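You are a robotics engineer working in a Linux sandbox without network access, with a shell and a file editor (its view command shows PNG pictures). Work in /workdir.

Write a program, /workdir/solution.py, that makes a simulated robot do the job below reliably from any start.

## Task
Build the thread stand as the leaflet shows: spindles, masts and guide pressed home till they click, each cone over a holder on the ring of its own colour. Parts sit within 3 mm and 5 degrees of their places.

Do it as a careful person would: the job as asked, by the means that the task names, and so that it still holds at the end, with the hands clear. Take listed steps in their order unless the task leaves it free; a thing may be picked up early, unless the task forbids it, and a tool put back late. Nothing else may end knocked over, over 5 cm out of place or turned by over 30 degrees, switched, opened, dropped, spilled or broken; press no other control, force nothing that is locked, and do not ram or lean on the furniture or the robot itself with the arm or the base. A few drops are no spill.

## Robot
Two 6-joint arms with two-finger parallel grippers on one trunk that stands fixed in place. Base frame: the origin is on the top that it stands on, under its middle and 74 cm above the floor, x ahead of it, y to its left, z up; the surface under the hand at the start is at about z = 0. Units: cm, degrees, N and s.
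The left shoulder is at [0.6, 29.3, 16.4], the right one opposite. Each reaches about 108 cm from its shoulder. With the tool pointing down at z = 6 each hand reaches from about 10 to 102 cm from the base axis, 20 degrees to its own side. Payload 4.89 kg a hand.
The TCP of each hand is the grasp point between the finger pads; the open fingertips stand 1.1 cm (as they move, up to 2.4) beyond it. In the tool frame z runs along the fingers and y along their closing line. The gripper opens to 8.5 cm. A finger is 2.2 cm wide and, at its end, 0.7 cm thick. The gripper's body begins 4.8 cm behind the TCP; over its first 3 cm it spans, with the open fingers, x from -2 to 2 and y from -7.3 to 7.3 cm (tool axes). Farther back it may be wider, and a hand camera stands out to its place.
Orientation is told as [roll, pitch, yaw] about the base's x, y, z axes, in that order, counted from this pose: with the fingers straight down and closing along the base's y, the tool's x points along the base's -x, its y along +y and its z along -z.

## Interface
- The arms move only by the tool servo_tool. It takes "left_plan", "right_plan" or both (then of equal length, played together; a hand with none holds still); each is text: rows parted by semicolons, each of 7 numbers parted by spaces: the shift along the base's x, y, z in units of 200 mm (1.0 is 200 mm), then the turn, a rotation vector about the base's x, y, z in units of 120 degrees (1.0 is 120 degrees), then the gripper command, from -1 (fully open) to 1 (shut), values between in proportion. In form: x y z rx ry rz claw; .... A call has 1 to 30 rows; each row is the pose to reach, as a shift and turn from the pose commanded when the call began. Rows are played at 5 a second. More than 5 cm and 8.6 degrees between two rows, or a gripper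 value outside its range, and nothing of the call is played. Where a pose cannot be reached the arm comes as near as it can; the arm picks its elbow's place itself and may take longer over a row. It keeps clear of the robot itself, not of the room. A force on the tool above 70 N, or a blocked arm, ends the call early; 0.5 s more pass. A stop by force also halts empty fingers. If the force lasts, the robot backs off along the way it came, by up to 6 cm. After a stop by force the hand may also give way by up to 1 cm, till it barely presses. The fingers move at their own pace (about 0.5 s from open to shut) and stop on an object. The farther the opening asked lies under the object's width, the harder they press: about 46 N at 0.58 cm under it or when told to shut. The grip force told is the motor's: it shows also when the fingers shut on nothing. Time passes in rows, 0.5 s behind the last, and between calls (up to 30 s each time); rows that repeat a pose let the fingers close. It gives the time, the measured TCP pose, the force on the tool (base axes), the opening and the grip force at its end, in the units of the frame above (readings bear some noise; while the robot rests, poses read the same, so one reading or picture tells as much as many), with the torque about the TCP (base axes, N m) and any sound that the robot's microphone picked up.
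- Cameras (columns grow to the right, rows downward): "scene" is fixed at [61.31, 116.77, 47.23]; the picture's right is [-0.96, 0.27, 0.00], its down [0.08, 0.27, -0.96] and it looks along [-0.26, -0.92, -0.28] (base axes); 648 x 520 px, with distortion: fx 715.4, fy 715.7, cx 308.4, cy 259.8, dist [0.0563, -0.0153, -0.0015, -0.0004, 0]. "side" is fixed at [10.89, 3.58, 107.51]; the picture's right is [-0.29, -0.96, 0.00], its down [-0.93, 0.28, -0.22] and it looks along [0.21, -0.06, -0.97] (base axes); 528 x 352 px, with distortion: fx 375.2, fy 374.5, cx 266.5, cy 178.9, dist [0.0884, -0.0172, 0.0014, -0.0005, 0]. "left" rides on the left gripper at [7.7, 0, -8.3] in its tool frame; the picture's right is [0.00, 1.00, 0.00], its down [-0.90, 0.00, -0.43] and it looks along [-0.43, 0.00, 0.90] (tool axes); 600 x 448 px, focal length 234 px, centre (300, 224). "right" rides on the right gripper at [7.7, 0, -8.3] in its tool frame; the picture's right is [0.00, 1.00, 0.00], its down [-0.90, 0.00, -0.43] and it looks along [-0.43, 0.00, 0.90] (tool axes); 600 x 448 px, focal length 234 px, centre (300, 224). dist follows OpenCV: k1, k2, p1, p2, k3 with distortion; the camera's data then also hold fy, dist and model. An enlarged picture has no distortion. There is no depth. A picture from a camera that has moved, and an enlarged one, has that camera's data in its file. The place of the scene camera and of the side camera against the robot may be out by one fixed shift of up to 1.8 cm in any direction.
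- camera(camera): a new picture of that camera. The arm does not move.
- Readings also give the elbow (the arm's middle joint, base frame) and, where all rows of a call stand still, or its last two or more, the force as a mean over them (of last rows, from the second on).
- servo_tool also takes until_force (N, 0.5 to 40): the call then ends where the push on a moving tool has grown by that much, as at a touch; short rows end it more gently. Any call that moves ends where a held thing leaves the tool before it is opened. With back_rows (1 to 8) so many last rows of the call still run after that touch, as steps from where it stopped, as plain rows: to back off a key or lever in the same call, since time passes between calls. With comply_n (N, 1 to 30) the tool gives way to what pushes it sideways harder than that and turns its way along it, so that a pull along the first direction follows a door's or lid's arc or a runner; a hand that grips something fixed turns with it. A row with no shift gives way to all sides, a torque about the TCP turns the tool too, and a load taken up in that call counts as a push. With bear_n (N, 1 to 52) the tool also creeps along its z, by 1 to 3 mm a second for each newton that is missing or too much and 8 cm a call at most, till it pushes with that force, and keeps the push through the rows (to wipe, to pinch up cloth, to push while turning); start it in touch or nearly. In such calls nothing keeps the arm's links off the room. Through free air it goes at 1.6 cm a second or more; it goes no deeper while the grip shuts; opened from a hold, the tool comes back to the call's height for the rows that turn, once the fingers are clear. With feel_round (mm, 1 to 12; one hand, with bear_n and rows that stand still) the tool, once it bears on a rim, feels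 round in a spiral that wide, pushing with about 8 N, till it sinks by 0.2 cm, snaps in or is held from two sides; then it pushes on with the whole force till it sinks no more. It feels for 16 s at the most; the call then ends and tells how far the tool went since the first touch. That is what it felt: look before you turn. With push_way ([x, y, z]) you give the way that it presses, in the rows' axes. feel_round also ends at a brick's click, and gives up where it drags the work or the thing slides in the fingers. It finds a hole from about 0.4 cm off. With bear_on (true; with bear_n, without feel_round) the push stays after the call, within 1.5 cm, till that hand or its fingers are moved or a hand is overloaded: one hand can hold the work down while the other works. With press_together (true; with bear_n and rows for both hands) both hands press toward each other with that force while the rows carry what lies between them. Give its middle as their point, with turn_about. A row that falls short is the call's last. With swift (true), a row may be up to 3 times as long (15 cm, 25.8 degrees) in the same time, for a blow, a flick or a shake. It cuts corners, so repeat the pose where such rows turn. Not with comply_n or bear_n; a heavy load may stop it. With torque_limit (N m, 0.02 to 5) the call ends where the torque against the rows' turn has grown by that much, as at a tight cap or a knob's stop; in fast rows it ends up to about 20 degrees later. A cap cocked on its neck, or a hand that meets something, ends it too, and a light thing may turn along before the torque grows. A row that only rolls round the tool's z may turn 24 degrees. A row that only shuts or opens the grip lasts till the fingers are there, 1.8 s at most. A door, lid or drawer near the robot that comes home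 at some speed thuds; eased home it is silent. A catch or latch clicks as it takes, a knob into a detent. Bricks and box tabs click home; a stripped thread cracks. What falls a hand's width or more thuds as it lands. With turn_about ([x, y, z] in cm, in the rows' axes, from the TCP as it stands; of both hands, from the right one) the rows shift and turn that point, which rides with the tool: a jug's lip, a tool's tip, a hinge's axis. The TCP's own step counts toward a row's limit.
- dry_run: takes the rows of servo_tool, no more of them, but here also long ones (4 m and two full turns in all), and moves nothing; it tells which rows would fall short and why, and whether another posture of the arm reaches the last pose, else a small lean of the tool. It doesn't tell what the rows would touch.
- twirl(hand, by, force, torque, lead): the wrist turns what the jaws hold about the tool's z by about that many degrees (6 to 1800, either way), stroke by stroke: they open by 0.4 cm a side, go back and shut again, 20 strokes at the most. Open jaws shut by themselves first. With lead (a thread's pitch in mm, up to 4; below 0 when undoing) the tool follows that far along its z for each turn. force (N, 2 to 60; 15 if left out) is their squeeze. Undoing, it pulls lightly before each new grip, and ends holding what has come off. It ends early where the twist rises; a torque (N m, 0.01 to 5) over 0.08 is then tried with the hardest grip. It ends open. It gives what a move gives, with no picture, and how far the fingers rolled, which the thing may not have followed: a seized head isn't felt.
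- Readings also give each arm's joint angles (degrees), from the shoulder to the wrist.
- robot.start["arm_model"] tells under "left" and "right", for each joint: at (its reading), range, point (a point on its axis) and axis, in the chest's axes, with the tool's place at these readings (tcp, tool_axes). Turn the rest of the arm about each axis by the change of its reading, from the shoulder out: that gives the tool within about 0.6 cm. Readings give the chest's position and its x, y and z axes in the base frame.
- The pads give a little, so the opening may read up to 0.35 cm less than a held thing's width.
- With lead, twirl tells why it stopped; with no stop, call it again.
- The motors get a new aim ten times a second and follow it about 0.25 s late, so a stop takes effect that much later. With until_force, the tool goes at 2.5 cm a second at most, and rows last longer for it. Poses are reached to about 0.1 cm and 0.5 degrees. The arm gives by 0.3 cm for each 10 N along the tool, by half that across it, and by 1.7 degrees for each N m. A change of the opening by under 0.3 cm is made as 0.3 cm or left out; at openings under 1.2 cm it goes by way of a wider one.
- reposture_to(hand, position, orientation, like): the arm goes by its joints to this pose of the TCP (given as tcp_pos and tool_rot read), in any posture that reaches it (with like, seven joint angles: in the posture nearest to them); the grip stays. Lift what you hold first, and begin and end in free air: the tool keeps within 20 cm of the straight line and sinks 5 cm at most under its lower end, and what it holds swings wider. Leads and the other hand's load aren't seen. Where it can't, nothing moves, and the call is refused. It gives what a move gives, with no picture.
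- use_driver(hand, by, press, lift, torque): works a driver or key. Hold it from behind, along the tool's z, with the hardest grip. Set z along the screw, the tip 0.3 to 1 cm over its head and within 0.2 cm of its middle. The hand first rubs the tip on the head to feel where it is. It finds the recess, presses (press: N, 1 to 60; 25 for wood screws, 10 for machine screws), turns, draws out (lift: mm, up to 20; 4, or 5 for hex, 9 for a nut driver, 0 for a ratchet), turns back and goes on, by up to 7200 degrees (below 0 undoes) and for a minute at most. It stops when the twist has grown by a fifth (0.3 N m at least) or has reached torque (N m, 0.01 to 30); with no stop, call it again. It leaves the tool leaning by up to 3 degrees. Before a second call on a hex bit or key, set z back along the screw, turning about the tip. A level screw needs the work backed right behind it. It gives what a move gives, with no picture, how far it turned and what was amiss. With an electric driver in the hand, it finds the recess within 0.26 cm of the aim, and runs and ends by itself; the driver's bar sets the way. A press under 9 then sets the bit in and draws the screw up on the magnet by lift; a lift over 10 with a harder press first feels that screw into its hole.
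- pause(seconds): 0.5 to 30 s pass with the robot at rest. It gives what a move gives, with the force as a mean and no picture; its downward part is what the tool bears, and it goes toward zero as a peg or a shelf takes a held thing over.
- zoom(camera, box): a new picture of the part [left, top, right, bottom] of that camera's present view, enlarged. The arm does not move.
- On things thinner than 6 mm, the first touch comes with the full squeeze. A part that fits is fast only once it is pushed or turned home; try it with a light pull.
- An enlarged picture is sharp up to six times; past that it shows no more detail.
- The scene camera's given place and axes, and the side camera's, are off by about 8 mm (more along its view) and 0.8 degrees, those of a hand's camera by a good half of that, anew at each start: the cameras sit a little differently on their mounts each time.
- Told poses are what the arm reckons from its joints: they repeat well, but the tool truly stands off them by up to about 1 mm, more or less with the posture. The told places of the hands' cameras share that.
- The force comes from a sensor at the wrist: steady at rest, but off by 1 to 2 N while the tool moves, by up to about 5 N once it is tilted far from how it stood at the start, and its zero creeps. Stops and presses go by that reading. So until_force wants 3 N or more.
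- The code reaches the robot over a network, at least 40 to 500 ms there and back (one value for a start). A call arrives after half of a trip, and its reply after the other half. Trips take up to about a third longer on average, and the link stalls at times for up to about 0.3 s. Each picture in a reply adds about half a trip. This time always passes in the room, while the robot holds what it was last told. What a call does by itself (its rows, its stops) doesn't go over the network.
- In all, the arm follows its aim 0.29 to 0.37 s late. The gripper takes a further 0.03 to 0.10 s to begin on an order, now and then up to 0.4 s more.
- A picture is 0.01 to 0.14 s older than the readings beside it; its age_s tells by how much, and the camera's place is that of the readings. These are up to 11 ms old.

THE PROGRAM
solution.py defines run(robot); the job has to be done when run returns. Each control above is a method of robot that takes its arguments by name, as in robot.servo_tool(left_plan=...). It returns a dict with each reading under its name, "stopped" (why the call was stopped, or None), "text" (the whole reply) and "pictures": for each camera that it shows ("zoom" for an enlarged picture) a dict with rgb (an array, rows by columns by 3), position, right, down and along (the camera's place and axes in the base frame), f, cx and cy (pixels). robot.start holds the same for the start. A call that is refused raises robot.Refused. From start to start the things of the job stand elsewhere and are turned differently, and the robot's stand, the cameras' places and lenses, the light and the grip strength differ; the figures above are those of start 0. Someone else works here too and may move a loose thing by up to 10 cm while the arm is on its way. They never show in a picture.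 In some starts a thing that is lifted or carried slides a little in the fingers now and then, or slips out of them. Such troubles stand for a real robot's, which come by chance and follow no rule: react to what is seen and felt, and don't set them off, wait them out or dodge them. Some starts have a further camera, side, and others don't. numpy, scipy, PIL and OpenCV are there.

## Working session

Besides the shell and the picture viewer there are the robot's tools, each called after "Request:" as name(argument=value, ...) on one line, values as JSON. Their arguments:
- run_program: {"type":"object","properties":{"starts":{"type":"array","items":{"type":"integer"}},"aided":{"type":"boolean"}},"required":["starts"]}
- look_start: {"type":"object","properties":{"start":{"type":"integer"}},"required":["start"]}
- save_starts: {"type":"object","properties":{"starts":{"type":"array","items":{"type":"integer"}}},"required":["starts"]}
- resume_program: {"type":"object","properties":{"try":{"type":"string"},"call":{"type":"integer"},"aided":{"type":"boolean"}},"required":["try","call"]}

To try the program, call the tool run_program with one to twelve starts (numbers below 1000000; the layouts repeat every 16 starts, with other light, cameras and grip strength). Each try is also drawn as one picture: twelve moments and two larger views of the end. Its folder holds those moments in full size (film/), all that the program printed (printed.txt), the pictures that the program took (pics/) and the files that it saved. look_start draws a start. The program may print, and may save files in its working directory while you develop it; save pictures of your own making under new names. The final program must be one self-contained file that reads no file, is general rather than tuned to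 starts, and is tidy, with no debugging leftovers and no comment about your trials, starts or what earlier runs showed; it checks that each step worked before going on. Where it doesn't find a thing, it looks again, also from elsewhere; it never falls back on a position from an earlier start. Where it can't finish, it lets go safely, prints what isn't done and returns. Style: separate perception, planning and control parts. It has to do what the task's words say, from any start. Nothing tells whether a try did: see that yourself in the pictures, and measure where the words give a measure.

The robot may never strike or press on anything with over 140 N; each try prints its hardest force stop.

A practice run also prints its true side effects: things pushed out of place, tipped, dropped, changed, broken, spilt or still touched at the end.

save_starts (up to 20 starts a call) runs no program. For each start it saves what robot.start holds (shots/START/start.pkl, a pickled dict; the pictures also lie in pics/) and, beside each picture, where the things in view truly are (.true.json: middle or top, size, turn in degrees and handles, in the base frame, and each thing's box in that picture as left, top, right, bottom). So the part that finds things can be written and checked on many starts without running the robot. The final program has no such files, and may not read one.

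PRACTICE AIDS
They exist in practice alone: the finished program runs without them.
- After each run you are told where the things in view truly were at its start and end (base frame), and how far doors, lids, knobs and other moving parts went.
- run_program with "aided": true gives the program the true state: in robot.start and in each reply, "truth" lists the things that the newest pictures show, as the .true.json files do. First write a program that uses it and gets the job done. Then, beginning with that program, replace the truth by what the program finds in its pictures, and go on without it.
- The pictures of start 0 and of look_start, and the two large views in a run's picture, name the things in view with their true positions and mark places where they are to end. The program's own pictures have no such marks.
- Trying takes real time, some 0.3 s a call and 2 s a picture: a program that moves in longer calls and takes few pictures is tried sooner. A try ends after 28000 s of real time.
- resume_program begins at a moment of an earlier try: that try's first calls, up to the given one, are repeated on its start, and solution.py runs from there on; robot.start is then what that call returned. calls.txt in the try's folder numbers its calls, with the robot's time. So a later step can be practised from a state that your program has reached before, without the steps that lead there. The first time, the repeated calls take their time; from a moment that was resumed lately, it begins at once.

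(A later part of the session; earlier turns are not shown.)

```bash
cd /workdir && cat src/d_planning.py
```

```text
# =============================================================================
# Planning
# =============================================================================

UPPER_ARM, FOREARM, WRIST_LINK, WRIST_OFFSET, HAND_LENGTH = 42.5, 39.2, 10.0, 13.4, 24.2
COLUMN_BALLS, UPPER_BALLS = 5, 19   # how many of an arm's balls reach up to its shoulder, and to its elbow
WIDE_OPEN = 8.5
CAMERA_PLACE = np.array([7.7, 0, -8.3])
PAD_HALF_LENGTH, PAD_HALF_WIDTH = 1.9, 1.1
POST = np.vstack([[(1, y, z, 5.5) for y, z in product((-1.5, 1.5), (2, 8))],
                  ball_chain((-1.5, 0, 12), (-20, 0, 66), 3.5, 14)])
CRUISE_HEIGHT = 12.5   # nothing swings lower, since a cone may have been set down in the way
HOVER = 3.0            # a part is measured this far over the mouth of its seat
LIFT = 2.5             # a part is first lifted straight up by this much, out of its cup
RETREAT = 5.0          # the fingers draw back this far from a part that they have put down
ROW_SHIFT, ROW_TURN = 4.0, 7.2
LEANS = [0] + [sign * lean for lean in (*range(15, 85, 10), 90, 110, 130, 145) for sign in (-1, 1)]
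HAND_STANCES = stances([(0, 1), (15, 6), (30, 12), (45, 16), (60, 18)], range(0, 360, 15))
REGRASP_COST, ODD_GRIP_COST = 110, 12   # costs are counted like degrees of lean

# The room round the rack, from the middle of its row of spindles.
TO_SIDE_WALL, TO_BACK_WALL, TO_EASEL, TO_EASEL_END, EASEL_TOP = 32.0, 39.5, 19.3, 50.5, 26.5
EASEL_NORMAL = unit(np.array([-26.0, 0, 16.7]))
TIGHTEST_ROOM = make_pose((29.5, -24.5, 0))   # the arms keep to this until the rack has been seen


def hand_axes(yaw, pitch=0.0):
    return turn(UP, yaw) @ turn(LEFT, pitch) @ TOOL_DOWN


def fingertip(opening):
    """How far the fingertips stand beyond the TCP."""
    return np.sqrt(5.7 ** 2 - (opening / 2 - 0.6) ** 2) - 3.3


def pad_balls(opening):
    tip = [(x, 0.4, -0.42, 0.45) for x in (-0.7, 0, 0.7)]
    shank = [(x, 0.7, -back, 0.75) for x, back in product((-0.5, 0.5), (1.4, 2.35, 3.3))]
    half = np.array(tip + shank) + (0, opening / 2, fingertip(opening), 0)
    return np.vstack([half, half * (1, -1, 1, 1)])


def body_balls(opening):
    half = np.array([(0, 1.8 + 0.5 * opening, fingertip(opening) - 5.1, 1.6), (0, 3 + 0.3 * opening, -5, 1.9),
                     (0, 4.2 + 0.12 * opening, -7, 2.2), (0, 1.5, -7, 2.3), (0, 4, -9.5, 2.5),
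                     (8.3, 0.8, -10.3, 2.6), (5.5, 1, -12.5, 2.2), (-4.2, 0.8, -11, 2.4)])
    return np.vstack([half, half * (1, -1, 1, 1), ball_chain(-11.5 * UP, -26.5 * UP, 4.4, 5)])


class Arm:
    """Geometry of the left (side 1) or right (side -1) arm.

    A posture holds its heading, the wrist's reach, the TCP's height and the three wrist angles.
    """

    def __init__(self, side):
        self.side = side
        self.shoulder = np.array([6.0, 42.0 * side, 16.4])

    def posture(self, tool):
        x, y, _ = place(tool, -HAND_LENGTH * UP) - self.shoulder
        reach = np.sqrt(max(x * x + y * y - WRIST_OFFSET ** 2, 0))
        heading = np.degrees(np.arctan2(y, x) + np.arctan2(self.side * WRIST_OFFSET, reach))
        axes = turn(UP, -heading) @ tool[:3, :3] @ TOOL_DOWN
        angles = np.arctan2([axes[0, 2], -axes[1, 2], axes[1, 0]], [axes[2, 2], norm(axes[1, :2]), axes[1, 1]])
        return np.array([heading, reach, tool[2, 3], *np.degrees(angles)])

    def tool(self, posture):
        heading, reach, height, pitch, bank, roll = posture
        axes = turn(UP, heading) @ turn(LEFT, pitch) @ turn(AHEAD, bank) @ hand_axes(roll)
        wrist = self.shoulder + turn(UP, heading) @ (reach, -self.side * WRIST_OFFSET, 0)
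        return make_pose([*(wrist + HAND_LENGTH * axes[:, 2])[:2], height], axes)

    def outward(self, tool):
        return turn(UP, self.posture(tool)[0])[:, 0]

    def links(self, tool):
        """Balls of the arm up to the forearm, balls of the wrist, and the least way left in a joint."""
        heading, reach, _, pitch, bank, roll = self.posture(tool)
        frame = make_pose(self.shoulder, turn(UP, heading))
        inward = -self.side * LEFT
        wrist = place(inv(frame) @ tool, -HAND_LENGTH * UP)
        end = wrist - WRIST_LINK * turn(LEFT, pitch)[:, 0] - WRIST_OFFSET * inward
        bend = np.arccos(np.clip((end @ end - UPPER_ARM ** 2 - FOREARM ** 2) / (2 * UPPER_ARM * FOREARM), -1, 1))
        lift = np.arctan2(end[0], end[2]) - np.arctan2(FOREARM * np.sin(bend), UPPER_ARM + FOREARM * np.cos(bend))
        lift, bend = np.degrees([lift, bend])
        elbow = UPPER_ARM * turn(LEFT, lift)[:, 2]
        leeway = min(reach - 8, bend - 15, 161 - bend, lift + 85, lift + bend - pitch + 55, 260 - lift - bend + pitch,
                     66 - abs(bank), 171 - abs(roll), 130 - abs(heading))
        arm = np.vstack([axis_balls((-15, 7.6)), ball_chain(-10 * UP, 1.5 * UP, 6.3, 4),
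                         ball_chain(4 * inward, 15.8 * inward, 6.3, 4),
                         ball_chain(13.8 * inward, elbow + 13.8 * inward, 5.4, 10),
                         ball_chain(elbow + 1.5 * inward, elbow + 15 * inward, 6.1, 4),
                         ball_chain(elbow + 0.7 * inward, end + 0.7 * inward, 4.3, 10)])
        joints = np.vstack([ball_chain(end - 1.3 * inward, end + WRIST_OFFSET * inward, 4.4, 5),
                            ball_chain(end + WRIST_OFFSET * inward, wrist, 4.8, 3)])
        return place_balls(frame, arm), place_balls(frame, joints), leeway

    def balls(self, tool, opening):
        hand = np.vstack([pad_balls(opening), body_balls(opening)])
        return np.vstack([*self.links(tool)[:2], place_balls(tool, hand)])

    def swing(self, start, goal):
        """Poses that lead round the arm's own column from one pose to another."""
        first, last = self.posture(start), self.posture(goal)
        return in_rows(lambda share: self.tool(first + share * (last - first)), ROW_SHIFT)


def in_rows(pose_at, step):
    """Poses along a path, near enough to each other to be played as rows."""
    probes = [pose_at(share) for share in np.linspace(0, 1, 7)]
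    twists = np.array([twist_between(a, b, a[:3, 3]) for a, b in zip(probes, probes[1:])])
    count = 1 + int(6 * max(norm(twists[:, :3], axis=1).max() / step, norm(twists[:, 3:], axis=1).max() / ROW_TURN))
    return [pose_at((k + 1) / count) for k in range(count)]


def straight(start, goal, step=ROW_SHIFT):
    twist = twist_between(start, goal, start[:3, 3])
    return in_rows(lambda share: twisted(start, share * twist, start[:3, 3]), step)


@dataclass(eq=False)
class Seat:
    """A place on the stand for one part."""
    kind: Kind
    offset: np.ndarray
    colour: str = None
    filled: bool = False

    def takes(self, part):
        return part.kind is self.kind and part.colour in (None, self.colour)

    def __str__(self):
        return self.kind.name + (f" on the {self.colour} ring" if self.colour else "")


class Bench:
    """What is known of the stand, the loose parts and the room."""

    def __init__(self):
        self.base = None
        self.seats = []
        self.loose = []
        self.doubtful_seats = []   # free seats into which a lost part may have fallen
        self.empty_cups = NO_BALLS
        self.rack = TIGHTEST_ROOM

    def lay_out_seats(self, ring_colours):
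        for kind in LEAFLET_ORDER:
            places = zip(RING_CENTRES, ring_colours) if kind in ON_RINGS else [(np.zeros(3), None)]
            self.seats += [Seat(kind, centre + kind.home * UP, colour) for centre, colour in places]

    def free_seats(self, kind):
        return [seat for seat in self.seats if seat.kind is kind and not seat.filled]

    def seated(self, seat):
        return Part(seat.kind, self.base @ make_pose(seat.offset), seat.colour if seat.kind is CONE else None)

    def stand_shape(self):
        """The stand as built so far. Parts that sit with play only hide what lies behind them."""
        shape = Shape().join(BASE.shape, np.eye(4))
        for seat in self.seats:
            if seat.filled:
                shape.join(seat.kind.shape, make_pose(seat.offset), with_edges=seat.kind.clicks)
        return shape

    def loose_balls(self, but=None):
        return np.vstack([NO_BALLS] + [part.balls for part in self.loose if part is not but])

    def part_balls(self, but=None):
        return np.vstack([self.loose_balls(but)] + [self.seated(seat).balls for seat in self.seats if seat.filled])

    def view_blockers(self, but=None):
        return np.vstack([self.part_balls(but), place_balls(self.base, SOCKET_BALLS)])

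    def balls(self, but=None):
        base = NO_BALLS if self.base is None else place_balls(self.base, BASE.balls)
        unseen = [self.seated(seat).balls for seat in self.doubtful_seats]
        return np.vstack([base, self.empty_cups, self.part_balls(but), *unseen])

    def has_room_for(self, part):
        """Whether a part can be there: neither in the bench nor in a known part."""
        return part.corners[:, 2].min() > -0.8 and gap(part.balls, self.loose_balls()) > -1.4 * part.balls[:, 3].min()

    def take(self, part):
        self.loose.remove(part)
        if part.in_cup:
            self.empty_cups = np.vstack([self.empty_cups, place_balls(part.pose, axis_balls((0.3, 1.5)))])

    def off_plate(self, point):
        """How far a point lies beside the plate; below zero if it is over it."""
        return abs(place(inv(self.base), point)[:2]).max() - PLATE_HALF

    def locate_rack(self):
        """Places the room by the row of spindles, once all of them have been seen standing in it."""
        feet = np.array([part.pose[:3, 3] for part in self.loose if part.kind is SPINDLE]).reshape(-1, 3)
        if len(feet) == len(RING_CENTRES) and np.ptp(feet[:, 0]) < 3:
            yaw = -np.degrees(np.polyfit(feet[:, 1], feet[:, 0], 1)[0])
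            self.rack = make_pose(feet.mean(axis=0) * (1, 1, 0), turn(UP, yaw))

    def missing(self):
        """Kinds and colours of the parts that are needed but not known, the most striking first."""
        needed = Counter((seat.kind, self.seated(seat).colour) for seat in self.seats if not seat.filled)
        known = Counter((part.kind, part.colour) for part in self.loose)
        return sorted(needed - known, key=lambda wanted: SEARCH_ORDER.index(wanted[0]))


def room_gaps(rack, balls):
    """Free space between each ball and the walls and the leaflet's easel."""
    points = place(inv(rack), balls[:, :3])
    x, y, z = points.T
    easel = np.max([(points - TO_EASEL * AHEAD) @ EASEL_NORMAL, y - TO_EASEL_END, z - EASEL_TOP], axis=0)
    return np.min([y + TO_SIDE_WALL, TO_BACK_WALL - x, easel], axis=0) - balls[:, 3]


@dataclass
class Space:
    """The free space of one arm."""
    arm: Arm
    things: np.ndarray
    other_arm: np.ndarray
    rack: np.ndarray

    def clearance(self, tool, opening, load=NO_BALLS):
        """Least free space round the arm at this pose, less a margin from walls, robot and joint stops."""
        arm, wrist, leeway = self.arm.links(tool)
        body = place_balls(tool, body_balls(opening))
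        hand = np.vstack([body, place_balls(tool, pad_balls(opening))])
        load = place_balls(tool, load)
        whole = np.vstack([arm, wrist, hand, load])
        floor = min((balls[:, 2] - balls[:, 3]).min() for balls in (body, wrist))
        itself = min(gap(hand, arm) - 2.7, gap(wrist, arm[:UPPER_BALLS]) - 3.7, gap(load, arm) - 2.6,
                     gap(whole, POST) - 1.8, gap(whole, self.other_arm) - 3.0)
        things = min(gap(np.vstack([hand, load]), self.things),
                     gap(np.vstack([arm[COLUMN_BALLS:], wrist]), self.things) - 1.8)
        return min(things, 4 * itself, leeway / 2, room_gaps(self.rack, whole).min() - 0.7, floor - PLATE_TOP)

    def least_clearance(self, poses, opening):
        least = np.inf
        for pose in poses:
            if least > 0:
                least = min(least, self.clearance(pose, opening))
        return least

    def is_clear(self, poses, opening, load, least):
        return all(self.clearance(pose, opening, load) >= least for pose in poses)

    def way_up(self, pose, opening, load, height):
        """The end of a clear straight way that brings hand and load to this height, or None."""
        balls = place_balls(pose, np.vstack([pad_balls(opening), body_balls(opening), load]))
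        rise = max(0.0, height - (balls[:, 2] - balls[:, 3]).min())
        least = min(0.2, self.clearance(pose, opening, load) - 0.4)
        outward = self.arm.outward(pose)
        for way in (UP, UP - 2 * pose[:3, 2], 2 * UP + outward, UP + outward, UP + 2 * outward):
            top = shifted(pose, way * rise / way[2])
            if self.is_clear(straight(pose, top, 1.5), opening, load, least):
                return top
        return None

    def route(self, start, goal, openings, load=NO_BALLS):
        """Legs of a clear way (up, across and down), or None. The opening changes after the first leg."""
        opening = openings[1]
        if self.clearance(goal, opening, load) < 0:
            return None
        hand = np.vstack([pad_balls(opening), body_balls(opening), load])
        for height in CRUISE_HEIGHT + np.array([0, 4, 8, 13, 18, 24]):
            out, over = self.way_up(start, openings[0], load, height), self.way_up(goal, opening, load, height)
            if out is None or over is None:
                return None
            across = self.arm.swing(out, over)
            least = min(0.5, *(self.clearance(pose, opening, load) - 0.3 for pose in (out, over)))
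            if (all(gap(place_balls(pose, hand), self.things) > 2.0 for pose in across)
                    and self.is_clear(across, opening, load, least)):
                return [straight(start, out, 3.0), across, straight(over, goal, 3.0)]
        return None


def tightness(clearance):
    """Cost of a pose that leaves little room."""
    return np.inf if clearance < 0.05 else 30 / min(clearance + 0.2, 2.0) - 15


def plumbed(part):
    """The part's pose, set upright if it nearly is, and rolled onto a side if it lies."""
    if part.lies:
        roll = np.degrees(np.arctan2(part.pose[2, 1], part.pose[2, 0]))
        return part.pose @ make_pose(axes=turn(UP, (roll + 45) % 90 - 45))
    if part.tilt > 6:
        return part.pose
    twist = np.concatenate([np.zeros(3), np.degrees(np.cross(part.pose[:3, 2], UP))])
    return twisted(part.pose, twist, place(part.pose, part.kind.grips[0].height * UP))


def spins(is_round):
    return range(0, 360, 15 if is_round else 90)


def grasp(part, grip, axes):
    """The tool pose with these axes that grips a part, with the fingertips clear of what it rests on."""
    pose = plumbed(part)
    tips_to_pads = abs(pose[:3, 2] @ axes) @ (0.9, 0.0, PAD_HALF_LENGTH)
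    pads = place(pose, (grip.height + (-tips_to_pads if part.is_upside_down else tips_to_pads)) * UP)
    tool = make_pose(pads + (PAD_HALF_LENGTH - fingertip(grip.width)) * axes[:, 2], axes)
    tips = place(tool, [(x * PAD_HALF_WIDTH, y * (grip.gape / 2 + 0.7), fingertip(grip.width))
                        for x, y in product((-1, 1), repeat=2)])
    floor = part.corners[:, 2].min()
    if part.lies:
        floor = max(floor, place(part.pose, (grip.height + 1.2) * UP)[2] - grip.width / 2)
    tool = shifted(tool, max(0.0, floor + 0.1 - tips[:, 2].min()) * UP)
    return shifted(tool, np.mean(flanks(part, tool)) * axes[:, 1]) if grip.askew else tool


def flanks(part, tool):
    """Where on their closing line the two pads first meet a part."""
    x, y, _ = place(inv(tool) @ part.pose, part.kind.shape.samples[:, 0]).T
    between = y[abs(x) < PAD_HALF_WIDTH]
    return between.min(initial=0), between.max(initial=0)


def grasps(part, grip, lean):
    """The grasps round a part's axis, leaning about their closing line, that come from above and close nearly level."""
    frame = plumbed(part)[:3, :3]
    turned = [frame @ hand_axes(spin, lean) for spin in spins(part.kind.is_round and not part.lies)]
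    return [grasp(part, grip, axes) for axes in turned
            if axes[2, 2] < -0.25 and abs(axes[2, 1]) < (0.3 if part.kind.is_round else 0.6)]


def nearest_grasp(part, grip, tool):
    """The grasp of a part, as it now lies, that is most like this one."""
    if grip.askew:
        return grasp(part, grip, tool[:3, :3])
    frame = plumbed(part)[:3, :3]
    axes = frame.T @ tool[:3, :3] @ TOOL_DOWN
    spin, lean = np.degrees(np.arctan2([-axes[0, 1], -axes[2, 0]], [axes[1, 1], axes[2, 2]]))
    if part.lies or not part.kind.is_round:
        spin = 90 * round(spin / 90)
    return grasp(part, grip, frame @ hand_axes(spin, lean))


def stand_off(part, tool):
    """The pose above a grasp at which the fingertips are well clear of the part."""
    depth = part.corners[:, 2].max() - place(tool, fingertip(0.0) * UP)[2]
    return shifted(tool, (depth + 2.5) * UP)


def room_to_grasp(space, part, grip, tool):
    return space.least_clearance([tool, *straight(tool, stand_off(part, tool), 2.5)], grip.gape)


def over_seat(kind, tool, height=HOVER):
    """The pose that holds a part this far over the mouth of its seat, from the one that seats it."""
    return shifted(tool, (kind.mouth - kind.home + height) * UP)


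def seatings(space, seated, in_hand, gape):
    """(cost, tool pose) for each way to hold a part on its seat, the best first."""
    options = []
    for spin in spins(seated.kind.is_round):
        tool = seated.pose @ make_pose(axes=turn(UP, spin)) @ inv(in_hand)
        room = space.least_clearance([tool, over_seat(seated.kind, tool)], gape)
        options.append((tightness(room) + 4 * (1 + tool[0, 0]), tool))
    return sorted((option for option in options if option[0] < np.inf), key=lambda option: option[0])


def nearest_seating(seated, tool, in_hand):
    """The tool pose that seats a held part with the least turn about its axis."""
    return spun_like(seated.pose, tool @ in_hand, seated.kind.is_round) @ inv(in_hand)


def put_down_pitches(held, gape):
    """(tilt of the part, pitch of the hand) for the ways to rest a held part on the bench, the most upright first."""
    if abs(held.pose[1, 2]) > 0.4:
        return [(90, 0.0)]
    upright = np.degrees(np.arctan2(held.pose[0, 2], -held.pose[2, 2]))
    ways = []
    for tilt in (0, 12, -12, 25, -25, 55, -55, 75, -75, 90, -90):
        tool = make_pose(axes=hand_axes(0, upright + tilt))
        body = place_balls(tool, body_balls(gape))
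        headroom = (body[:, 2] - body[:, 3]).min() - place(tool, held.corners)[:, 2].min()
        if (abs(tilt) <= held.kind.steady or abs(tilt) == 90) and abs(upright + tilt) < 80 and headroom > PLATE_TOP:
            ways.append((abs(tilt), upright + tilt))
    return ways


def priced_grasps(space, part, seated, grip, lean):
    """(cost, tool pose) for the grasps of this kind that an arm can make.

    Those with which the part cannot be seated cost much, and more still if it cannot be stood up either.
    """
    options = []
    for tool in grasps(part, grip, lean):
        _, reach, *_, roll = space.arm.posture(tool)
        cost = tightness(room_to_grasp(space, part, grip, tool))
        if cost < np.inf:
            options.append((cost + 60 * abs(tool[2, 1]) + 0.06 * abs(roll) + 0.1 * abs(reach - 35), tool))
    if not options:
        return []
    held = replace(part, pose=inv(options[0][1]) @ plumbed(part))
    ways_to_seat = seatings(space, seated, held.pose, grip.gape)
    if ways_to_seat:
        onward, slant = ways_to_seat[0][0], abs(lean)
    else:
        onward, slant = REGRASP_COST + 50 * all(tilt == 90 for tilt, _ in put_down_pitches(held, grip.gape)), 0
    return [(cost + onward + max(slant, angle_between(tool[:3, 2], -UP)), tool) for cost, tool in options]


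def grasp_options(space, part, seated, limit=np.inf):
    """Yields (cost, tool pose, grip) for the grasps that cost less than the limit, the best first."""
    families = [(ODD_GRIP_COST * rank + min(abs(lean), REGRASP_COST), rank, lean)
                for rank in range(len(part.kind.grips)) for lean in LEANS]
    options = []
    for least, rank, lean in sorted(family for family in families if family[0] < limit):
        while options and options[0][0] < least:
            yield options.pop(0)
        grip = part.kind.grips[rank]
        options += [(cost + ODD_GRIP_COST * rank, tool, grip)
                    for cost, tool in priced_grasps(space, part, seated, grip, lean)]
        options.sort(key=lambda option: option[0])
    yield from (option for option in options if option[0] < limit)


def askew_options(space, part, _seated, limit):
    """Like `grasp_options`, for grasps that are only good for lifting a part out of a tight place."""
    options = []
    for stance, grip in product(HAND_STANCES, part.kind.grips):
        axes = stance @ TOOL_DOWN
        both_pads_meet_it = abs(axes[2, 1]) * (grip.width + 1.1) < grip.width / 2 - 0.2
        excess = np.ptp(flanks(part, grasp(part, grip, axes))) - grip.width if both_pads_meet_it else np.inf
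        if excess < 1.5:
            cost = 40 * excess + 60 * abs(axes[2, 1]) + 0.5 * angle_between(axes[:, 2], -UP)
            options.append((cost, axes, replace(grip, play=max(excess, 0) + NARROW, askew=True)))
    for cost, axes, grip in sorted((option for option in options if option[0] < limit), key=lambda option: option[0]):
        tool = grasp(part, grip, axes)
        if room_to_grasp(space, part, grip, tool) > 0.1:
            yield cost, tool, grip


def best_grasp(space, start, part, options, tried):
    """The first of these grasp options that has a way in and out and is unlike the tried ones, or None."""
    for cost, tool, grip in options:
        load = place_balls(inv(tool) @ part.pose, part.kind.balls)
        if (not any(is_near(tool, other, 1.2, 15.0) for other in tried)
                and space.way_up(shifted(tool, LIFT * UP), grip.width, load, CRUISE_HEIGHT + 4) is not None
                and space.route(start, stand_off(part, tool), (grip.gape, grip.gape))):
            return cost, tool, grip
    return None


def free_spots(space):
    """Spots on the bench that have room round them and are easy for this arm, the best first."""
    places = np.array(list(product(range(16, 48, 5), range(-40, 41, 5), [1.0], [0.0])))
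    room = np.minimum([gap(spot[None], np.vstack([space.things, POST])) for spot in places],
                      room_gaps(space.rack, places))
    remoteness = norm(places[:, :2] - (34, 20 * space.arm.side), axis=1)
    return places[np.argsort(0.12 * remoteness - np.minimum(room, 10))[:12], :3]


def retreat(tool):
    return shifted(tool, -RETREAT * tool[:3, 2])


def put_down_poses(space, held, gape):
    """Tool poses that stand a held part on a free spot of the bench or, failing that, lay it there."""
    for (_, pitch), spot, roll in product(put_down_pitches(held, gape), free_spots(space), (0, 80, -80, 160, -160)):
        axes = hand_axes(space.arm.posture(make_pose(spot, TOOL_DOWN))[0] + roll, pitch)
        tool = make_pose([*(spot - axes @ held.middle)[:2], -(held.corners @ axes[2]).min()], axes)
        if min(space.clearance(tool, gape, held.balls), space.clearance(retreat(tool), gape)) > 0:
            yield tool


def is_handy(space, part, seated):
    """Whether a part that is let go like this will stand up, or can be taken to its seat as it lies."""
    return round(part.tilt) <= part.kind.steady or any(grasp_options(space, part, seated, REGRASP_COST))


def viewing_pose(target, height, yaw, pitch):
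    """Tool pose at this height from which the hand's camera has a point in the clear."""
    axes = hand_axes(yaw, pitch)
    eye, sight = axes @ CAMERA_PLACE, axes @ (-0.3, 0, 1)
    return make_pose(target - eye - sight * (target[2] - height - eye[2]) / sight[2], axes)


def calibration_poses(arm, base):
    return [viewing_pose(base[:3, 3], 20, yaw * arm.side, pitch)
            for yaw, pitch in ((-115, -15), (-55, 25), (10, -15), (80, 10))]


def lookouts(arm):
    """Poses from which a hand looks over its side of the bench, the most telling first."""
    return [viewing_pose(np.array([x, y * arm.side, 0]), height, yaw * arm.side, pitch)
            for x, y, height, yaw, pitch in ((28, 29, 29, 0, 5), (16, 26, 28, -45, 30), (44, 14, 30, -20, 20),
                                             (22, 40, 26, -10, 30), (46, 36, 28, 0, 25), (16, 8, 28, -30, 30))]


def close_lookouts(arm, point):
    """For each of several directions, the poses from which a hand looks at a place, the nearest first."""
    return [[viewing_pose(point * (1, 1, 0), height, yaw * arm.side, pitch) for height in (20, 26, 32)]
            for yaw, pitch in ((-20, 15), (-100, -15), (0, 45), (70, -10), (0, -15), (-90, 45))]


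def second_lookouts(space, point, eye):
    """Yields those of the close lookouts that are free and see a point from another side than this eye."""
    for poses in close_lookouts(space.arm, point):
        poses = [pose for pose in poses if space.clearance(pose, WIDE_OPEN) > 0
                 and angle_between(unit(place(pose, CAMERA_PLACE) - point), unit(eye - point)) > 22]
        if poses:
            yield poses


def watch_poses(arm, base):
    """Poses from which an idle hand watches the stand from its own side, the best first."""
    x, y, _ = np.zeros(3) if base is None else base[:3, 3]
    return [make_pose((max(x, 35), y + arm.side * distance, 35), hand_axes(-90 * arm.side, -15))
            for distance in (34, 31, 28, 25, 22)]
```

```bash
cd /workdir && cat src/e_control.py
```

```text
# =============================================================================
# Control
# =============================================================================

ROWS_PER_CALL = 15
SIDE_STIFFNESS = 60.0   # N for each cm that the arm gives sideways
EMPTY = 0.4             # fingers that are shut farther hold nothing
STILL = np.zeros(6)


class Setback(Exception):
    """A step has not worked."""


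class Lost(Setback):
    """A part is no longer where it was."""

    def __init__(self, why, place):
        super().__init__(why)
        self.place = place


class Stuck(Exception):
    """The job cannot be finished."""


class Link:
    """The robot's controls, its latest readings and whether it has heard a click."""

    def __init__(self, robot):
        self.robot = robot
        self.readings = robot.start
        self.clicked = False

    def call(self, control, **arguments):
        try:
            reply = getattr(self.robot, control)(**arguments)
        except self.robot.Refused as refusal:
            raise Setback(f"the robot refused a call ({refusal})") from refusal
        self.readings = {**self.readings, **reply}
        self.clicked |= any(word in str(reply.get("heard")) for word in ("snap", "click"))
        return reply


class Hand:
    """Moves one arm, works its fingers and takes pictures with its camera."""

    def __init__(self, link, name):
        self.link, self.name = link, name
        self.arm = Arm(1 if name == "left" else -1)
        self.mount = np.eye(4)
        self.finder = View(link.readings["pictures"][name], self.mount)
        self.camera = inv(self.pose) @ self.finder.told
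        self.asked_opening = self.opening
        self.held = None   # the part in the fingers, with its pose in the tool frame
        self.grip = None

    def _read(self, what):
        return np.array(self.link.readings[f"{self.name}_{what}"], float)

    @property
    def pose(self):
        axes = Rotation.from_euler("xyz", self._read("tool_rot"), degrees=True).as_matrix()
        return make_pose(self._read("tcp_pos"), axes @ TOOL_DOWN)

    @property
    def force(self):
        return self._read("force")

    @property
    def opening(self):
        return float(np.clip(self._read("opening"), 0, WIDE_OPEN))

    @property
    def balls(self):
        return self.arm.balls(self.pose, self.opening)

    @property
    def load(self):
        return self.held.balls if self.held else NO_BALLS

    @property
    def carried(self):
        """The held part with its pose in the base frame."""
        return replace(self.held, pose=self.pose @ self.held.pose)

    def box_round(self, points, margin):
        self.finder.pose = self.pose @ self.camera @ self.mount
        return self.finder.box_round(points, margin)

    def picture(self, box=None):
        if box is None:
            return View(self.link.call("camera", camera=self.name)["pictures"][self.name], self.mount)
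        return View(self.link.call("zoom", camera=self.name, box=box)["pictures"]["zoom"], self.mount)

    def play(self, twists, **options):
        """Plays rows, each a twist from the present pose; tells why they were stopped, if they were."""
        claw = 1 - 2 * self.asked_opening / WIDE_OPEN
        rows = (" ".join(f"{value:.5f}" for value in (*twist[:3] / 20, *twist[3:] / 120, claw)) for twist in twists)
        stopped = self.link.call("servo_tool", **{f"{self.name}_plan": ";".join(rows)}, **options)["stopped"]
        if self.held and self.opening < EMPTY:
            raise Lost("it has slipped from the fingers", self.release().middle)
        if self.held and "left the tool" in str(stopped):
            self.play([STILL] * 3)
        return stopped

    def follow(self, poses, **options):
        for first in range(0, len(poses), ROWS_PER_CALL):
            start = self.pose
            stopped = self.play([twist_between(start, pose, start[:3, 3])
                                 for pose in poses[first:first + ROWS_PER_CALL]], **options)
            if stopped:
                return stopped
        return None

    def go(self, poses):
        """Follows poses through free air."""
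        goal = poses[-1]
        if is_near(self.pose, goal, 0.05, 0.2):
            return
        stopped = self.follow(poses)
        if not stopped and not is_near(self.pose, goal, 0.3, 1.5) and is_near(self.pose, goal, 3.0, 8.0):
            stopped = self.follow(straight(self.pose, goal))
        if stopped or not is_near(self.pose, goal, 0.6, 2.5):
            raise Setback(stopped or f"the {self.name} arm fell short of a pose")

    def go_straight(self, goal):
        self.go(straight(self.pose, goal, 1.5))

    def feel_toward(self, goal, force, step=0.4):
        """Goes toward a pose till it meets this force; tells whether it has met it."""
        return bool(self.follow(straight(self.pose, goal, step), until_force=force))

    def feel_for_hole(self):
        self.play([STILL] * 3, bear_n=10, feel_round=5, push_way=[0, 0, -1])

    def give_way(self, force):
        """Shifts sideways by as much as this force has bent the arm."""
        self.play([np.concatenate([force[:2] / SIDE_STIFFNESS, np.zeros(4)])])

    def bear_down(self, force):
        self.play([STILL] * 8, bear_n=force)

    def set_opening(self, opening):
        if opening != self.asked_opening:
            self.asked_opening = opening
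            self.play([STILL] * 3)

    def close_on(self, part, grip):
        self.set_opening(0.0)
        opening = self.opening
        slack = 0.3 + 0.12 * grip.width
        if not grip.width - slack < opening < (grip.gape if grip.askew else grip.width + slack):
            self.set_opening(grip.gape)
            raise Setback(f"the fingers shut to {opening:.1f} cm, which is not its width")
        self.held, self.grip = Part(part.kind, inv(self.pose) @ plumbed(part), part.colour), grip

    def release(self):
        """Opens the fingers; gives the part where it was let go."""
        part, self.held = self.carried, None
        self.set_opening(self.grip.gape)
        return part


class Rig:
    """Both hands at the bench: moves them clear of all that is known, and looks through them."""

    def __init__(self, robot):
        self.link = Link(robot)
        self.hands = [Hand(self.link, "right"), Hand(self.link, "left")]
        self.bench = Bench()

    def other(self, hand):
        return self.hands[hand is self.hands[0]]

    def space(self, hand, but=None):
        return Space(hand.arm, self.bench.balls(but), self.other(hand).balls, self.bench.rack)

    def space_to_take(self, hand, part):
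        """The space that a hand will have for taking a part, once the other one is parked."""
        other = self.other(hand)
        alone = replace(self.space(other), other_arm=NO_BALLS)
        parked = next((pose for pose in watch_poses(other.arm, self.bench.base)
                       if alone.clearance(pose, WIDE_OPEN) > 0), other.pose)
        return replace(self.space(hand, part), other_arm=other.arm.balls(parked, WIDE_OPEN))

    def travel(self, hand, goals, opening=None):
        """Goes to the first of these poses to which there is a clear way; tells whether there was one.

        The fingers take the given opening once they are up in free air.
        """
        openings = hand.opening, hand.opening if opening is None else opening
        for goal in goals:
            legs = self.space(hand).route(hand.pose, goal, openings, hand.load)
            if legs:
                up, across, down = legs
                hand.go(up)
                if opening is not None:
                    hand.set_opening(opening)
                hand.go(across)
                hand.go(down)
                return True
        return False

    def park(self, hand):
        goals = watch_poses(hand.arm, self.bench.base)
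        return is_near(hand.pose, goals[0], 1.0, 2.0) or self.travel(hand, goals, None if hand.held else WIDE_OPEN)

    def park_both(self):
        return all([self.park(hand) for hand in self.hands + self.hands[:1]][1:])

    def make_room_for(self, hand):
        return self.park(self.other(hand)) or self.park_both()

    def blockers(self, things):
        return np.vstack([things, POST] + [hand.balls for hand in self.hands])

    def look(self, hand, box, hidden_by):
        view = hand.picture(box)
        view.blockers = self.blockers(hidden_by)
        return view

    def look_at(self, hand, points, margin, hidden_by):
        return self.look(hand, hand.box_round(points, margin), hidden_by)
```

```bash
cd /workdir && cat src/f_job.py
```

```text
# =============================================================================
# The job
# =============================================================================

IN_FINGERS = np.array([0.6, 0.15, 0.6, 4.0, 8.0, 4.0])
ON_SEAT = np.array([0.5, 0.5, 0.1, 0.5, 0.5, 5.0])
ATTEMPTS = 12
SEAT_TOLERANCE = 0.22


@dataclass
class Sighting:
    """A part as a single view shows it."""
    part: Part
    cue: Cue
    view: View
    support: float


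class Scout:
    """Finds and measures things, and keeps the bench up to date."""

    def __init__(self, rig):
        self.rig, self.bench = rig, rig.bench
        self.dismissed = []
        self.vain_searches = 0

    def visit(self, hand, poses):
        rig = self.rig
        return rig.travel(hand, poses, WIDE_OPEN) or rig.make_room_for(hand) and rig.travel(hand, poses, WIDE_OPEN)

    def tour(self, near=None):
        """Yields a hand at each lookout: by doubtful seats, round this place, then all over the bench."""
        hands, stops = self.rig.hands, []
        if self.bench.doubtful_seats:
            stops += [(hand, watch_poses(hand.arm, self.bench.base)) for hand in hands]
        if near is not None:
            hand = max(hands, key=lambda hand: hand.arm.side * near[1])
            stops += [(hand, poses) for poses in close_lookouts(hand.arm, near)]
        stops += [(hand, [pose]) for poses in zip(*(lookouts(hand.arm) for hand in hands))
                  for hand, pose in zip(hands, poses)]
        return (hand for hand, poses in stops if self.visit(hand, poses))

    def find_base(self):
        for hand in chain(self.rig.hands, self.tour()):
            for spot in spots(self.rig.look(hand, None, NO_BALLS), BASE, BASE.at_first)[:3]:
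                view = self.rig.look_at(hand, spot[None], 13.0, NO_BALLS)
                pose, support = recognise(BASE, BASE.at_first, view, spot)
                if support > BASE.at_first.proof:
                    self.bench.base = pose
                    return
        raise Setback("it is nowhere to be seen")

    def calibrate_cameras(self):
        """Looks at the bare base from all round: this places cameras and base, and shows the colours."""
        votes = []
        for hand in self.rig.hands:
            self.rig.make_room_for(hand)
            corners = place(self.bench.base, BASE.shape.corners)
            views = [self.rig.look_at(hand, corners, 0.5, NO_BALLS)
                     for pose in calibration_poses(hand.arm, self.bench.base) if self.rig.travel(hand, [pose])]
            mount, base, good = calibrate(views, self.bench.base)
            if good < 2:
                raise Setback(f"the {hand.name} camera has had no good look at it")
            hand.mount, self.bench.base = mount, base
            votes += [ring_colours(view, base) for view in views]
        votes = [colours for colours in votes if set(colours) == set(COLOUR_HUES)]
        if not votes:
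            raise Setback("the colours of its rings cannot be told apart")
        self.bench.lay_out_seats(max(votes, key=votes.count))

    def examine(self, hand, spot, kind, cue, colour):
        """Enlarges a spot; gives the sighting if such a part may well be there."""
        extent = norm(kind.shape.corners - cue.height * UP, axis=1).max()
        view = self.rig.look_at(hand, spot[None], extent + cue.slack + 0.5, self.bench.view_blockers())
        pose, support = recognise(kind, cue, view, spot)
        if support > LIKELY and colour in (None, colour_at(view, place(pose, circle(2.0, 4.4)))):
            part = Part(kind, pose, colour, cue.in_cup)
            if self.bench.has_room_for(part):
                return Sighting(part, cue, view, support)
        return None

    def leads(self, view, kind, cue, colour):
        """Spots in a view that nothing known explains; those followed up before come last."""
        height = cue.floor + cue.height * cue.stances[0][2, 2] + cue.radius / 2
        found = [view.at_height(spot, height) for spot in spots(view, kind, cue, colour)]
        view = copy(view)
        view.blockers = self.bench.part_balls()
        found = [spot for spot in found
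                 if view.sees(spot[None]) and room_gaps(self.bench.rack, np.append(spot, 0)[None]) > -0.5]
        return sorted(found, key=lambda spot: sum(cue is its_cue and norm(spot - other) < 1.5
                                                  for its_cue, other in self.dismissed))

    def sightings(self, hand, view, kind, cue, colour, also_on_plate):
        """Follows up the leads that a view gives to parts of one kind, till several have led nowhere."""
        misses = Counter()
        for spot in self.leads(view, kind, cue, colour):
            floor = max(cue.floor, PLATE_TOP)
            raised = view.at_height(spot, spot[2] + floor - cue.floor)
            at_plate = self.bench.off_plate(raised) < 0.8
            if misses[at_plate] > 2 or at_plate and (cue.in_cup or not also_on_plate):
                continue
            if self.bench.off_plate(raised) < 0:
                sighting = self.examine(hand, raised, kind, replace(cue, floor=floor), colour)
            else:
                sighting = self.examine(hand, spot, kind, cue, colour)
            if sighting:
                yield sighting
            else:
                misses[at_plate] += 1
                self.dismissed.append((cue, spot))

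    def survey(self):
        """Finds the parts as they stand at first."""
        bench = self.bench
        for hand in self.tour():
            view = self.rig.look(hand, None, NO_BALLS)
            for kind, colour in bench.missing():
                for sighting in self.sightings(hand, view, kind, kind.at_first, colour, also_on_plate=False):
                    if sighting.support > kind.at_first.proof:
                        bench.loose.append(sighting.part)
                    if (kind, colour) not in bench.missing():
                        break
                bench.locate_rack()
            if not bench.missing():
                return

    def look_round(self, hand, kind, colour):
        """Yields what may be a missing part, as seen from where the hand is."""
        yield from filter(None, (self.examine(hand, self.bench.seated(seat).pose[:3, 3], kind, seat_cue(kind), colour)
                                 for seat in self.bench.doubtful_seats))
        for box in (MIDDLE_BOX, None):
            view = self.rig.look(hand, box, NO_BALLS)
            for cue in kind.astray:
                yield from self.sightings(hand, view, kind, cue, colour, also_on_plate=True)

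    def verify(self, hand, sighting):
        """Looks at a sighting from other sides; notes the part, and tells so, if it is real."""
        part, first = sighting.part, sighting.view
        self.bench.loose.append(part)
        visits = (hand for hand in (hand, self.rig.other(hand))
                  for poses in islice(second_lookouts(self.rig.space(hand), part.middle, first.eye), 2)
                  if self.visit(hand, poses))
        for hand in islice(visits, 3 if sighting.support > sighting.cue.proof else 1):
            second = self.rig.look_at(hand, part.corners, 2.5, self.bench.view_blockers(but=part))
            pose, supports = triangulate(part, sighting.cue, first, second)
            if min(supports) > LIKELY and np.mean(supports) > VERIFIED:
                part.pose = pose
                return True
        self.bench.loose.remove(part)
        return False

    def find_from_here(self, hand, wanted):
        found = []
        for sighting in self.look_round(hand, wanted.kind, wanted.colour):
            found.append(sighting)
            if sighting.support > BEYOND_DOUBT:
                break
        return any(self.verify(hand, sighting) for sighting in sorted(found, key=lambda each: -each.support)[:2])

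    def search(self, wanted, near):
        """Seeks a part like this one, however it has come to rest, also on the free seats."""
        bench = self.bench
        bench.doubtful_seats = [seat for seat in bench.free_seats(wanted.kind)
                                if near is None or norm((bench.seated(seat).middle - near)[:2]) < 5]
        try:
            found = any(self.find_from_here(hand, wanted) for hand in self.tour(near))
        finally:
            bench.doubtful_seats = []
        self.vain_searches = 0 if found else self.vain_searches + 1
        if self.vain_searches > 1:
            raise Stuck(f"a {wanted.kind.name} is nowhere to be seen")

    def confirm(self, hand, part, earlier=()):
        """Measures a loose part anew from close by, and forgets it if it has gone."""
        view = self.rig.look_at(hand, part.corners, 1.5, self.bench.view_blockers(but=part))
        pose, supports = track(part.in_cup or part.kind.shape, [*earlier, view], part.pose, RESTING)
        if max(supports) < CONFIRMED or supports[-1] < TRACED:
            self.bench.loose.remove(part)
            raise Lost("it is no longer where it was seen", part.middle)
        part.pose = pose
        return view

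    def measure_stand(self, hand, part):
        """Places the stand anew as this hand sees it; gives the other hand's view of it and of the part."""
        bench, shape = self.bench, self.bench.stand_shape()
        hidden_by = np.vstack([bench.loose_balls(), part.balls])
        for margin in (0.0, 11.0, 0.0):
            corners = place(bench.base, shape.corners)
            front = self.rig.look_at(hand, corners, margin, hidden_by)
            side = self.rig.look_at(self.rig.other(hand), np.vstack([corners, part.corners]), margin, hidden_by)
            pose, supports = locate_stand(shape, front, side, bench.base, margin + 1.5)
            if max(supports) > CONFIRMED:
                bench.base = pose
                if not margin:
                    return side
        raise Setback("the stand is no longer where it was seen")

    def measure_on_stand(self, hand, part, doubt, frame=None):
        """Pose of a part at the stand and its best support, as both hands see it against the stand."""
        side = self.measure_stand(hand, part)
        side.blockers = self.rig.blockers(self.bench.part_balls(but=part))
        close = self.rig.look_at(hand, part.corners, 1.0, self.bench.part_balls(but=part))
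        pose, supports = track(part.kind.shape, [side, close], part.pose, doubt, frame)
        return pose, max(supports)

    def measure_held(self, hand):
        """Finds out how the part lies in the fingers, in which it may have slid down."""
        results = []
        for slide in (0.0, 1.7, 3.4):
            guess = replace(hand.held, pose=shifted(hand.carried.pose, -slide * UP))
            results.append(self.measure_on_stand(hand, guess, IN_FINGERS, hand.pose))
            if results[-1][1] > VERIFIED:
                break
        pose, support = max(results, key=lambda result: result[1])
        if support < TRACED:
            raise Setback("it cannot be made out in the fingers")
        hand.held.pose = inv(hand.pose) @ pose

    def measure_released(self, hand, part):
        part.pose, support = self.measure_on_stand(hand, part, ON_SEAT)
        if support < CONFIRMED:
            self.bench.loose.remove(part)
            raise Lost("it is not to be seen on its seat", part.middle)


class Builder:
    """Takes the parts and sets them on the stand."""

    def __init__(self, robot):
        self.rig = Rig(robot)
        self.bench = self.rig.bench
        self.scout = Scout(self.rig)
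        self.tried_grasps = []
        self.misses = 0
        self.lost_at = None

    def choose(self, seat):
        """The part for a seat, with the hand, the tool pose and the grip that take it best.

        What lies on the plate is in the way, and is taken first.
        """
        parts = [part for part in self.bench.loose if seat.takes(part)]
        on_plate = [part for part in parts if self.bench.off_plate(part.middle) < 0]
        for group, options in product((on_plate, parts), (grasp_options, askew_options)):
            limit, best = np.inf, None
            for part in group:
                for hand in sorted(self.rig.hands, key=lambda hand: -hand.arm.side * part.middle[1]):
                    space = self.rig.space_to_take(hand, part)
                    option = best_grasp(space, hand.pose, part, options(space, part, self.bench.seated(seat), limit),
                                        self.tried_grasps)
                    if option:
                        limit, best = option[0], (part, hand, *option[1:])
            if best:
                return best
        self.tried_grasps = []
        raise Setback("neither hand can get at it" if parts else "it has not been found")

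    def pick(self, seat):
        part, hand, tool, grip = self.choose(seat)
        self.rig.make_room_for(hand)
        self.tried_grasps.append(tool)
        if not self.rig.travel(hand, [stand_off(part, tool)], grip.gape):
            raise Setback("the way to it is blocked")
        first = self.scout.confirm(hand, part)
        tool = self.tried_grasps[-1] = nearest_grasp(part, grip, tool)
        hand.go_straight(shifted(stand_off(part, tool), -1.2 * UP))
        if hand.feel_toward(shifted(tool, -0.6 * part.lies * UP), 6) or part.lies:
            if hand.pose[2, 3] > tool[2, 3] + 1.0:
                raise Setback("the fingers met something on the way down")
            hand.go_straight(shifted(hand.pose, (0.08 + fingertip(grip.width) - fingertip(grip.gape)) * UP))
        self.scout.confirm(hand, part, [first])
        if not is_near(tool, nearest_grasp(part, grip, tool), 0.7, 8.0):
            self.tried_grasps.pop()
            raise Setback("it lies otherwise than it seemed from above")
        hand.close_on(part, grip)
        self.bench.take(part)
        self.rig.link.clicked = False
        if hand.feel_toward(shifted(hand.pose, LIFT * UP), 25, 0.5):
            self.let_go(hand)
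            raise Setback("it is caught on something")
        return hand

    def let_go(self, hand):
        part = hand.release()
        self.bench.loose.append(part)
        return part

    def put_down(self, hand, tools):
        """Lets the held part down at the first of these poses that can be reached, or else where it is."""
        self.rig.travel(hand, (shifted(tool, LIFT * UP) for tool in tools))
        hand.feel_toward(shifted(hand.pose, -(hand.carried.corners[:, 2].min() + 1.0) * UP), 4, 0.25)
        part = self.let_go(hand)
        hand.feel_toward(retreat(hand.pose), 10)
        self.rig.park(hand)
        return part

    def put_down_for_regrasp(self, hand, seat):
        """Puts the held part down, if possible so that it can then be taken to its seat."""
        space, held, seated = self.rig.space(hand), hand.held, self.bench.seated(seat)
        tools = list(put_down_poses(space, held, hand.grip.gape))
        handy = (tool for tool in tools if is_handy(space, replace(held, pose=tool @ held.pose), seated))
        part = self.put_down(hand, chain(handy, tools))
        self.bench.loose.remove(part)
        raise Lost("it had to be put down for another grasp", part.middle)

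    def line_up(self, hand, seat):
        """Brings the held part over its seat; gives the tool pose that seats it."""
        for _ in range(3):
            options = seatings(self.rig.space(hand), self.bench.seated(seat), hand.held.pose, hand.grip.gape)
            if hand.grip.askew or not self.rig.travel(hand, [over_seat(seat.kind, tool) for _, tool in options]):
                self.put_down_for_regrasp(hand, seat)
            self.scout.measure_held(hand)
            tool = nearest_seating(self.bench.seated(seat), hand.pose, hand.held.pose)
            if is_near(hand.pose, over_seat(seat.kind, tool), 1.0, 6.0):
                return tool
        raise Setback("it keeps shifting in the fingers")

    def lower(self, hand, seat, tool):
        """Lets the part down into or over its seat till it rests there."""
        hand.go_straight(over_seat(seat.kind, tool, 0.9))
        hand.go_straight(over_seat(seat.kind, tool, 0.4))
        weight = hand.force
        for force in (5, 10, 10, 12):
            hand.feel_toward(shifted(hand.pose, (tool[2, 3] - 0.3 - hand.pose[2, 3]) * UP), force, 0.25)
            height = hand.pose[2, 3] - tool[2, 3]
            if height < 0.45 or self.rig.link.clicked:
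                return
            if height < seat.kind.mouth - seat.kind.home - 0.15:
                hand.give_way(hand.force - weight)
            elif self.misses:
                hand.feel_for_hole()
            else:
                break
        self.misses += 1
        raise Setback("it does not go onto its seat")

    def press_in_grip(self, hand):
        for force in (12, 22, 32):
            if self.rig.link.clicked or not hand.feel_toward(shifted(hand.pose, -(0.5 + force / 25) * UP), force, 0.13):
                return

    def press_from_above(self, hand, part):
        """Presses a part that stands in its seat with the shut fingertips."""
        under_tips = make_pose((part.kind.length + fingertip(0.0)) * UP, TOOL_DOWN)
        options = seatings(self.rig.space(hand, part), part, under_tips, 0.0)
        if not self.rig.travel(hand, [shifted(tool, 1.5 * UP) for _, tool in options], 0.0):
            raise Setback("the way to its top is blocked")
        if hand.feel_toward(shifted(hand.pose, -2.2 * UP), 5):
            for force in (25, 38, 52):
                if not self.rig.link.clicked:
                    hand.bear_down(force)
        hand.go_straight(shifted(hand.pose, 3.0 * UP))

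    def set_down(self, hand, seat):
        tool = self.line_up(hand, seat)
        self.lower(hand, seat, tool)
        drift = (hand.pose[:3, 3] - tool[:3, 3]) * (1, 1, 0)
        if seat.kind.clicks:
            self.press_in_grip(hand)
        elif norm(drift) > 0.07:
            hand.feel_toward(shifted(hand.pose, -drift), 3)
        part = self.let_go(hand)
        part.pose = self.bench.seated(seat).pose
        hand.go_straight(stand_off(part, hand.pose))
        if not seat.kind.clicks:
            self.scout.measure_released(hand, part)
        elif not self.rig.link.clicked:
            self.press_from_above(hand, part)

    def accept_seated(self, kind):
        """Counts a loose part that sits right on a free seat as built in."""
        for seat, part in product(self.bench.free_seats(kind), list(self.bench.loose)):
            off = part.middle - self.bench.seated(seat).middle
            if kind.clicks:
                sits = self.rig.link.clicked and norm(off) < 1.0
            else:
                sits = norm(off[:2]) < SEAT_TOLERANCE and abs(off[2]) < 0.3 and part.tilt < 5
            if sits and seat.takes(part):
                self.bench.loose.remove(part)
                seat.filled, self.rig.link.clicked = True, False

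    def back_off(self):
        """Raises each hand that is near something; outward too, if the arm is in its own way."""
        for hand in self.rig.hands:
            start = hand.pose
            if self.rig.space(hand).clearance(start, hand.opening, hand.load) < 1.0:
                for way in (UP, UP + hand.arm.outward(start)):
                    if hand.feel_toward(shifted(start, 3 * way), 25, 0.5) or hand.pose[2, 3] > start[2, 3] + 2:
                        break

    def attempt(self, seat):
        """Tries to fill a seat, starting from whatever state the last attempt has left."""
        self.back_off()
        hand = next((hand for hand in self.rig.hands if hand.held), None)
        if not hand and (self.lost_at is not None or not any(map(seat.takes, self.bench.loose))):
            self.scout.search(self.bench.seated(seat), self.lost_at)
            self.lost_at = None
            self.accept_seated(seat.kind)
        if not seat.filled:
            self.set_down(hand or self.pick(seat), seat)

    def fill(self, seat):
        self.tried_grasps, self.misses = [], 0
        for _ in range(ATTEMPTS):
            try:
                self.attempt(seat)
            except Setback as setback:
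                print(f"{seat}: {setback}")
                if isinstance(setback, Lost):
                    self.lost_at = setback.place
            self.accept_seated(seat.kind)
            if seat.filled:
                return
        raise Stuck(f"the {seat} could not be set")

    def get_bearings(self):
        for _ in range(3):
            try:
                self.rig.park_both()
                if not self.bench.seats:
                    self.scout.find_base()
                    self.scout.calibrate_cameras()
                self.scout.survey()
                return
            except Setback as setback:
                print(f"base: {setback}")
        raise Stuck("the base could not be measured")

    def build(self):
        self.get_bearings()
        for seat in self.bench.seats:
            if not seat.filled:
                self.fill(seat)

    def withdraw(self):
        """Puts down whatever is still held and takes both hands clear."""
        for _ in range(3):
            try:
                self.back_off()
                for hand in self.rig.hands:
                    if hand.held:
                        self.put_down(hand, put_down_poses(self.rig.space(hand), hand.held, hand.grip.gape))
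                if self.rig.park_both():
                    return
            except Setback as setback:
                print(f"withdrawing: {setback}")


def run(robot):
    builder = Builder(robot)
    try:
        builder.build()
        print("The thread stand is built.")
    except Stuck as reason:
        left = [str(seat) for seat in builder.bench.seats if not seat.filled]
        print(f"Stopped, since {reason}. Not done: {', '.join(left) or 'everything'}.")
    builder.withdraw()
```

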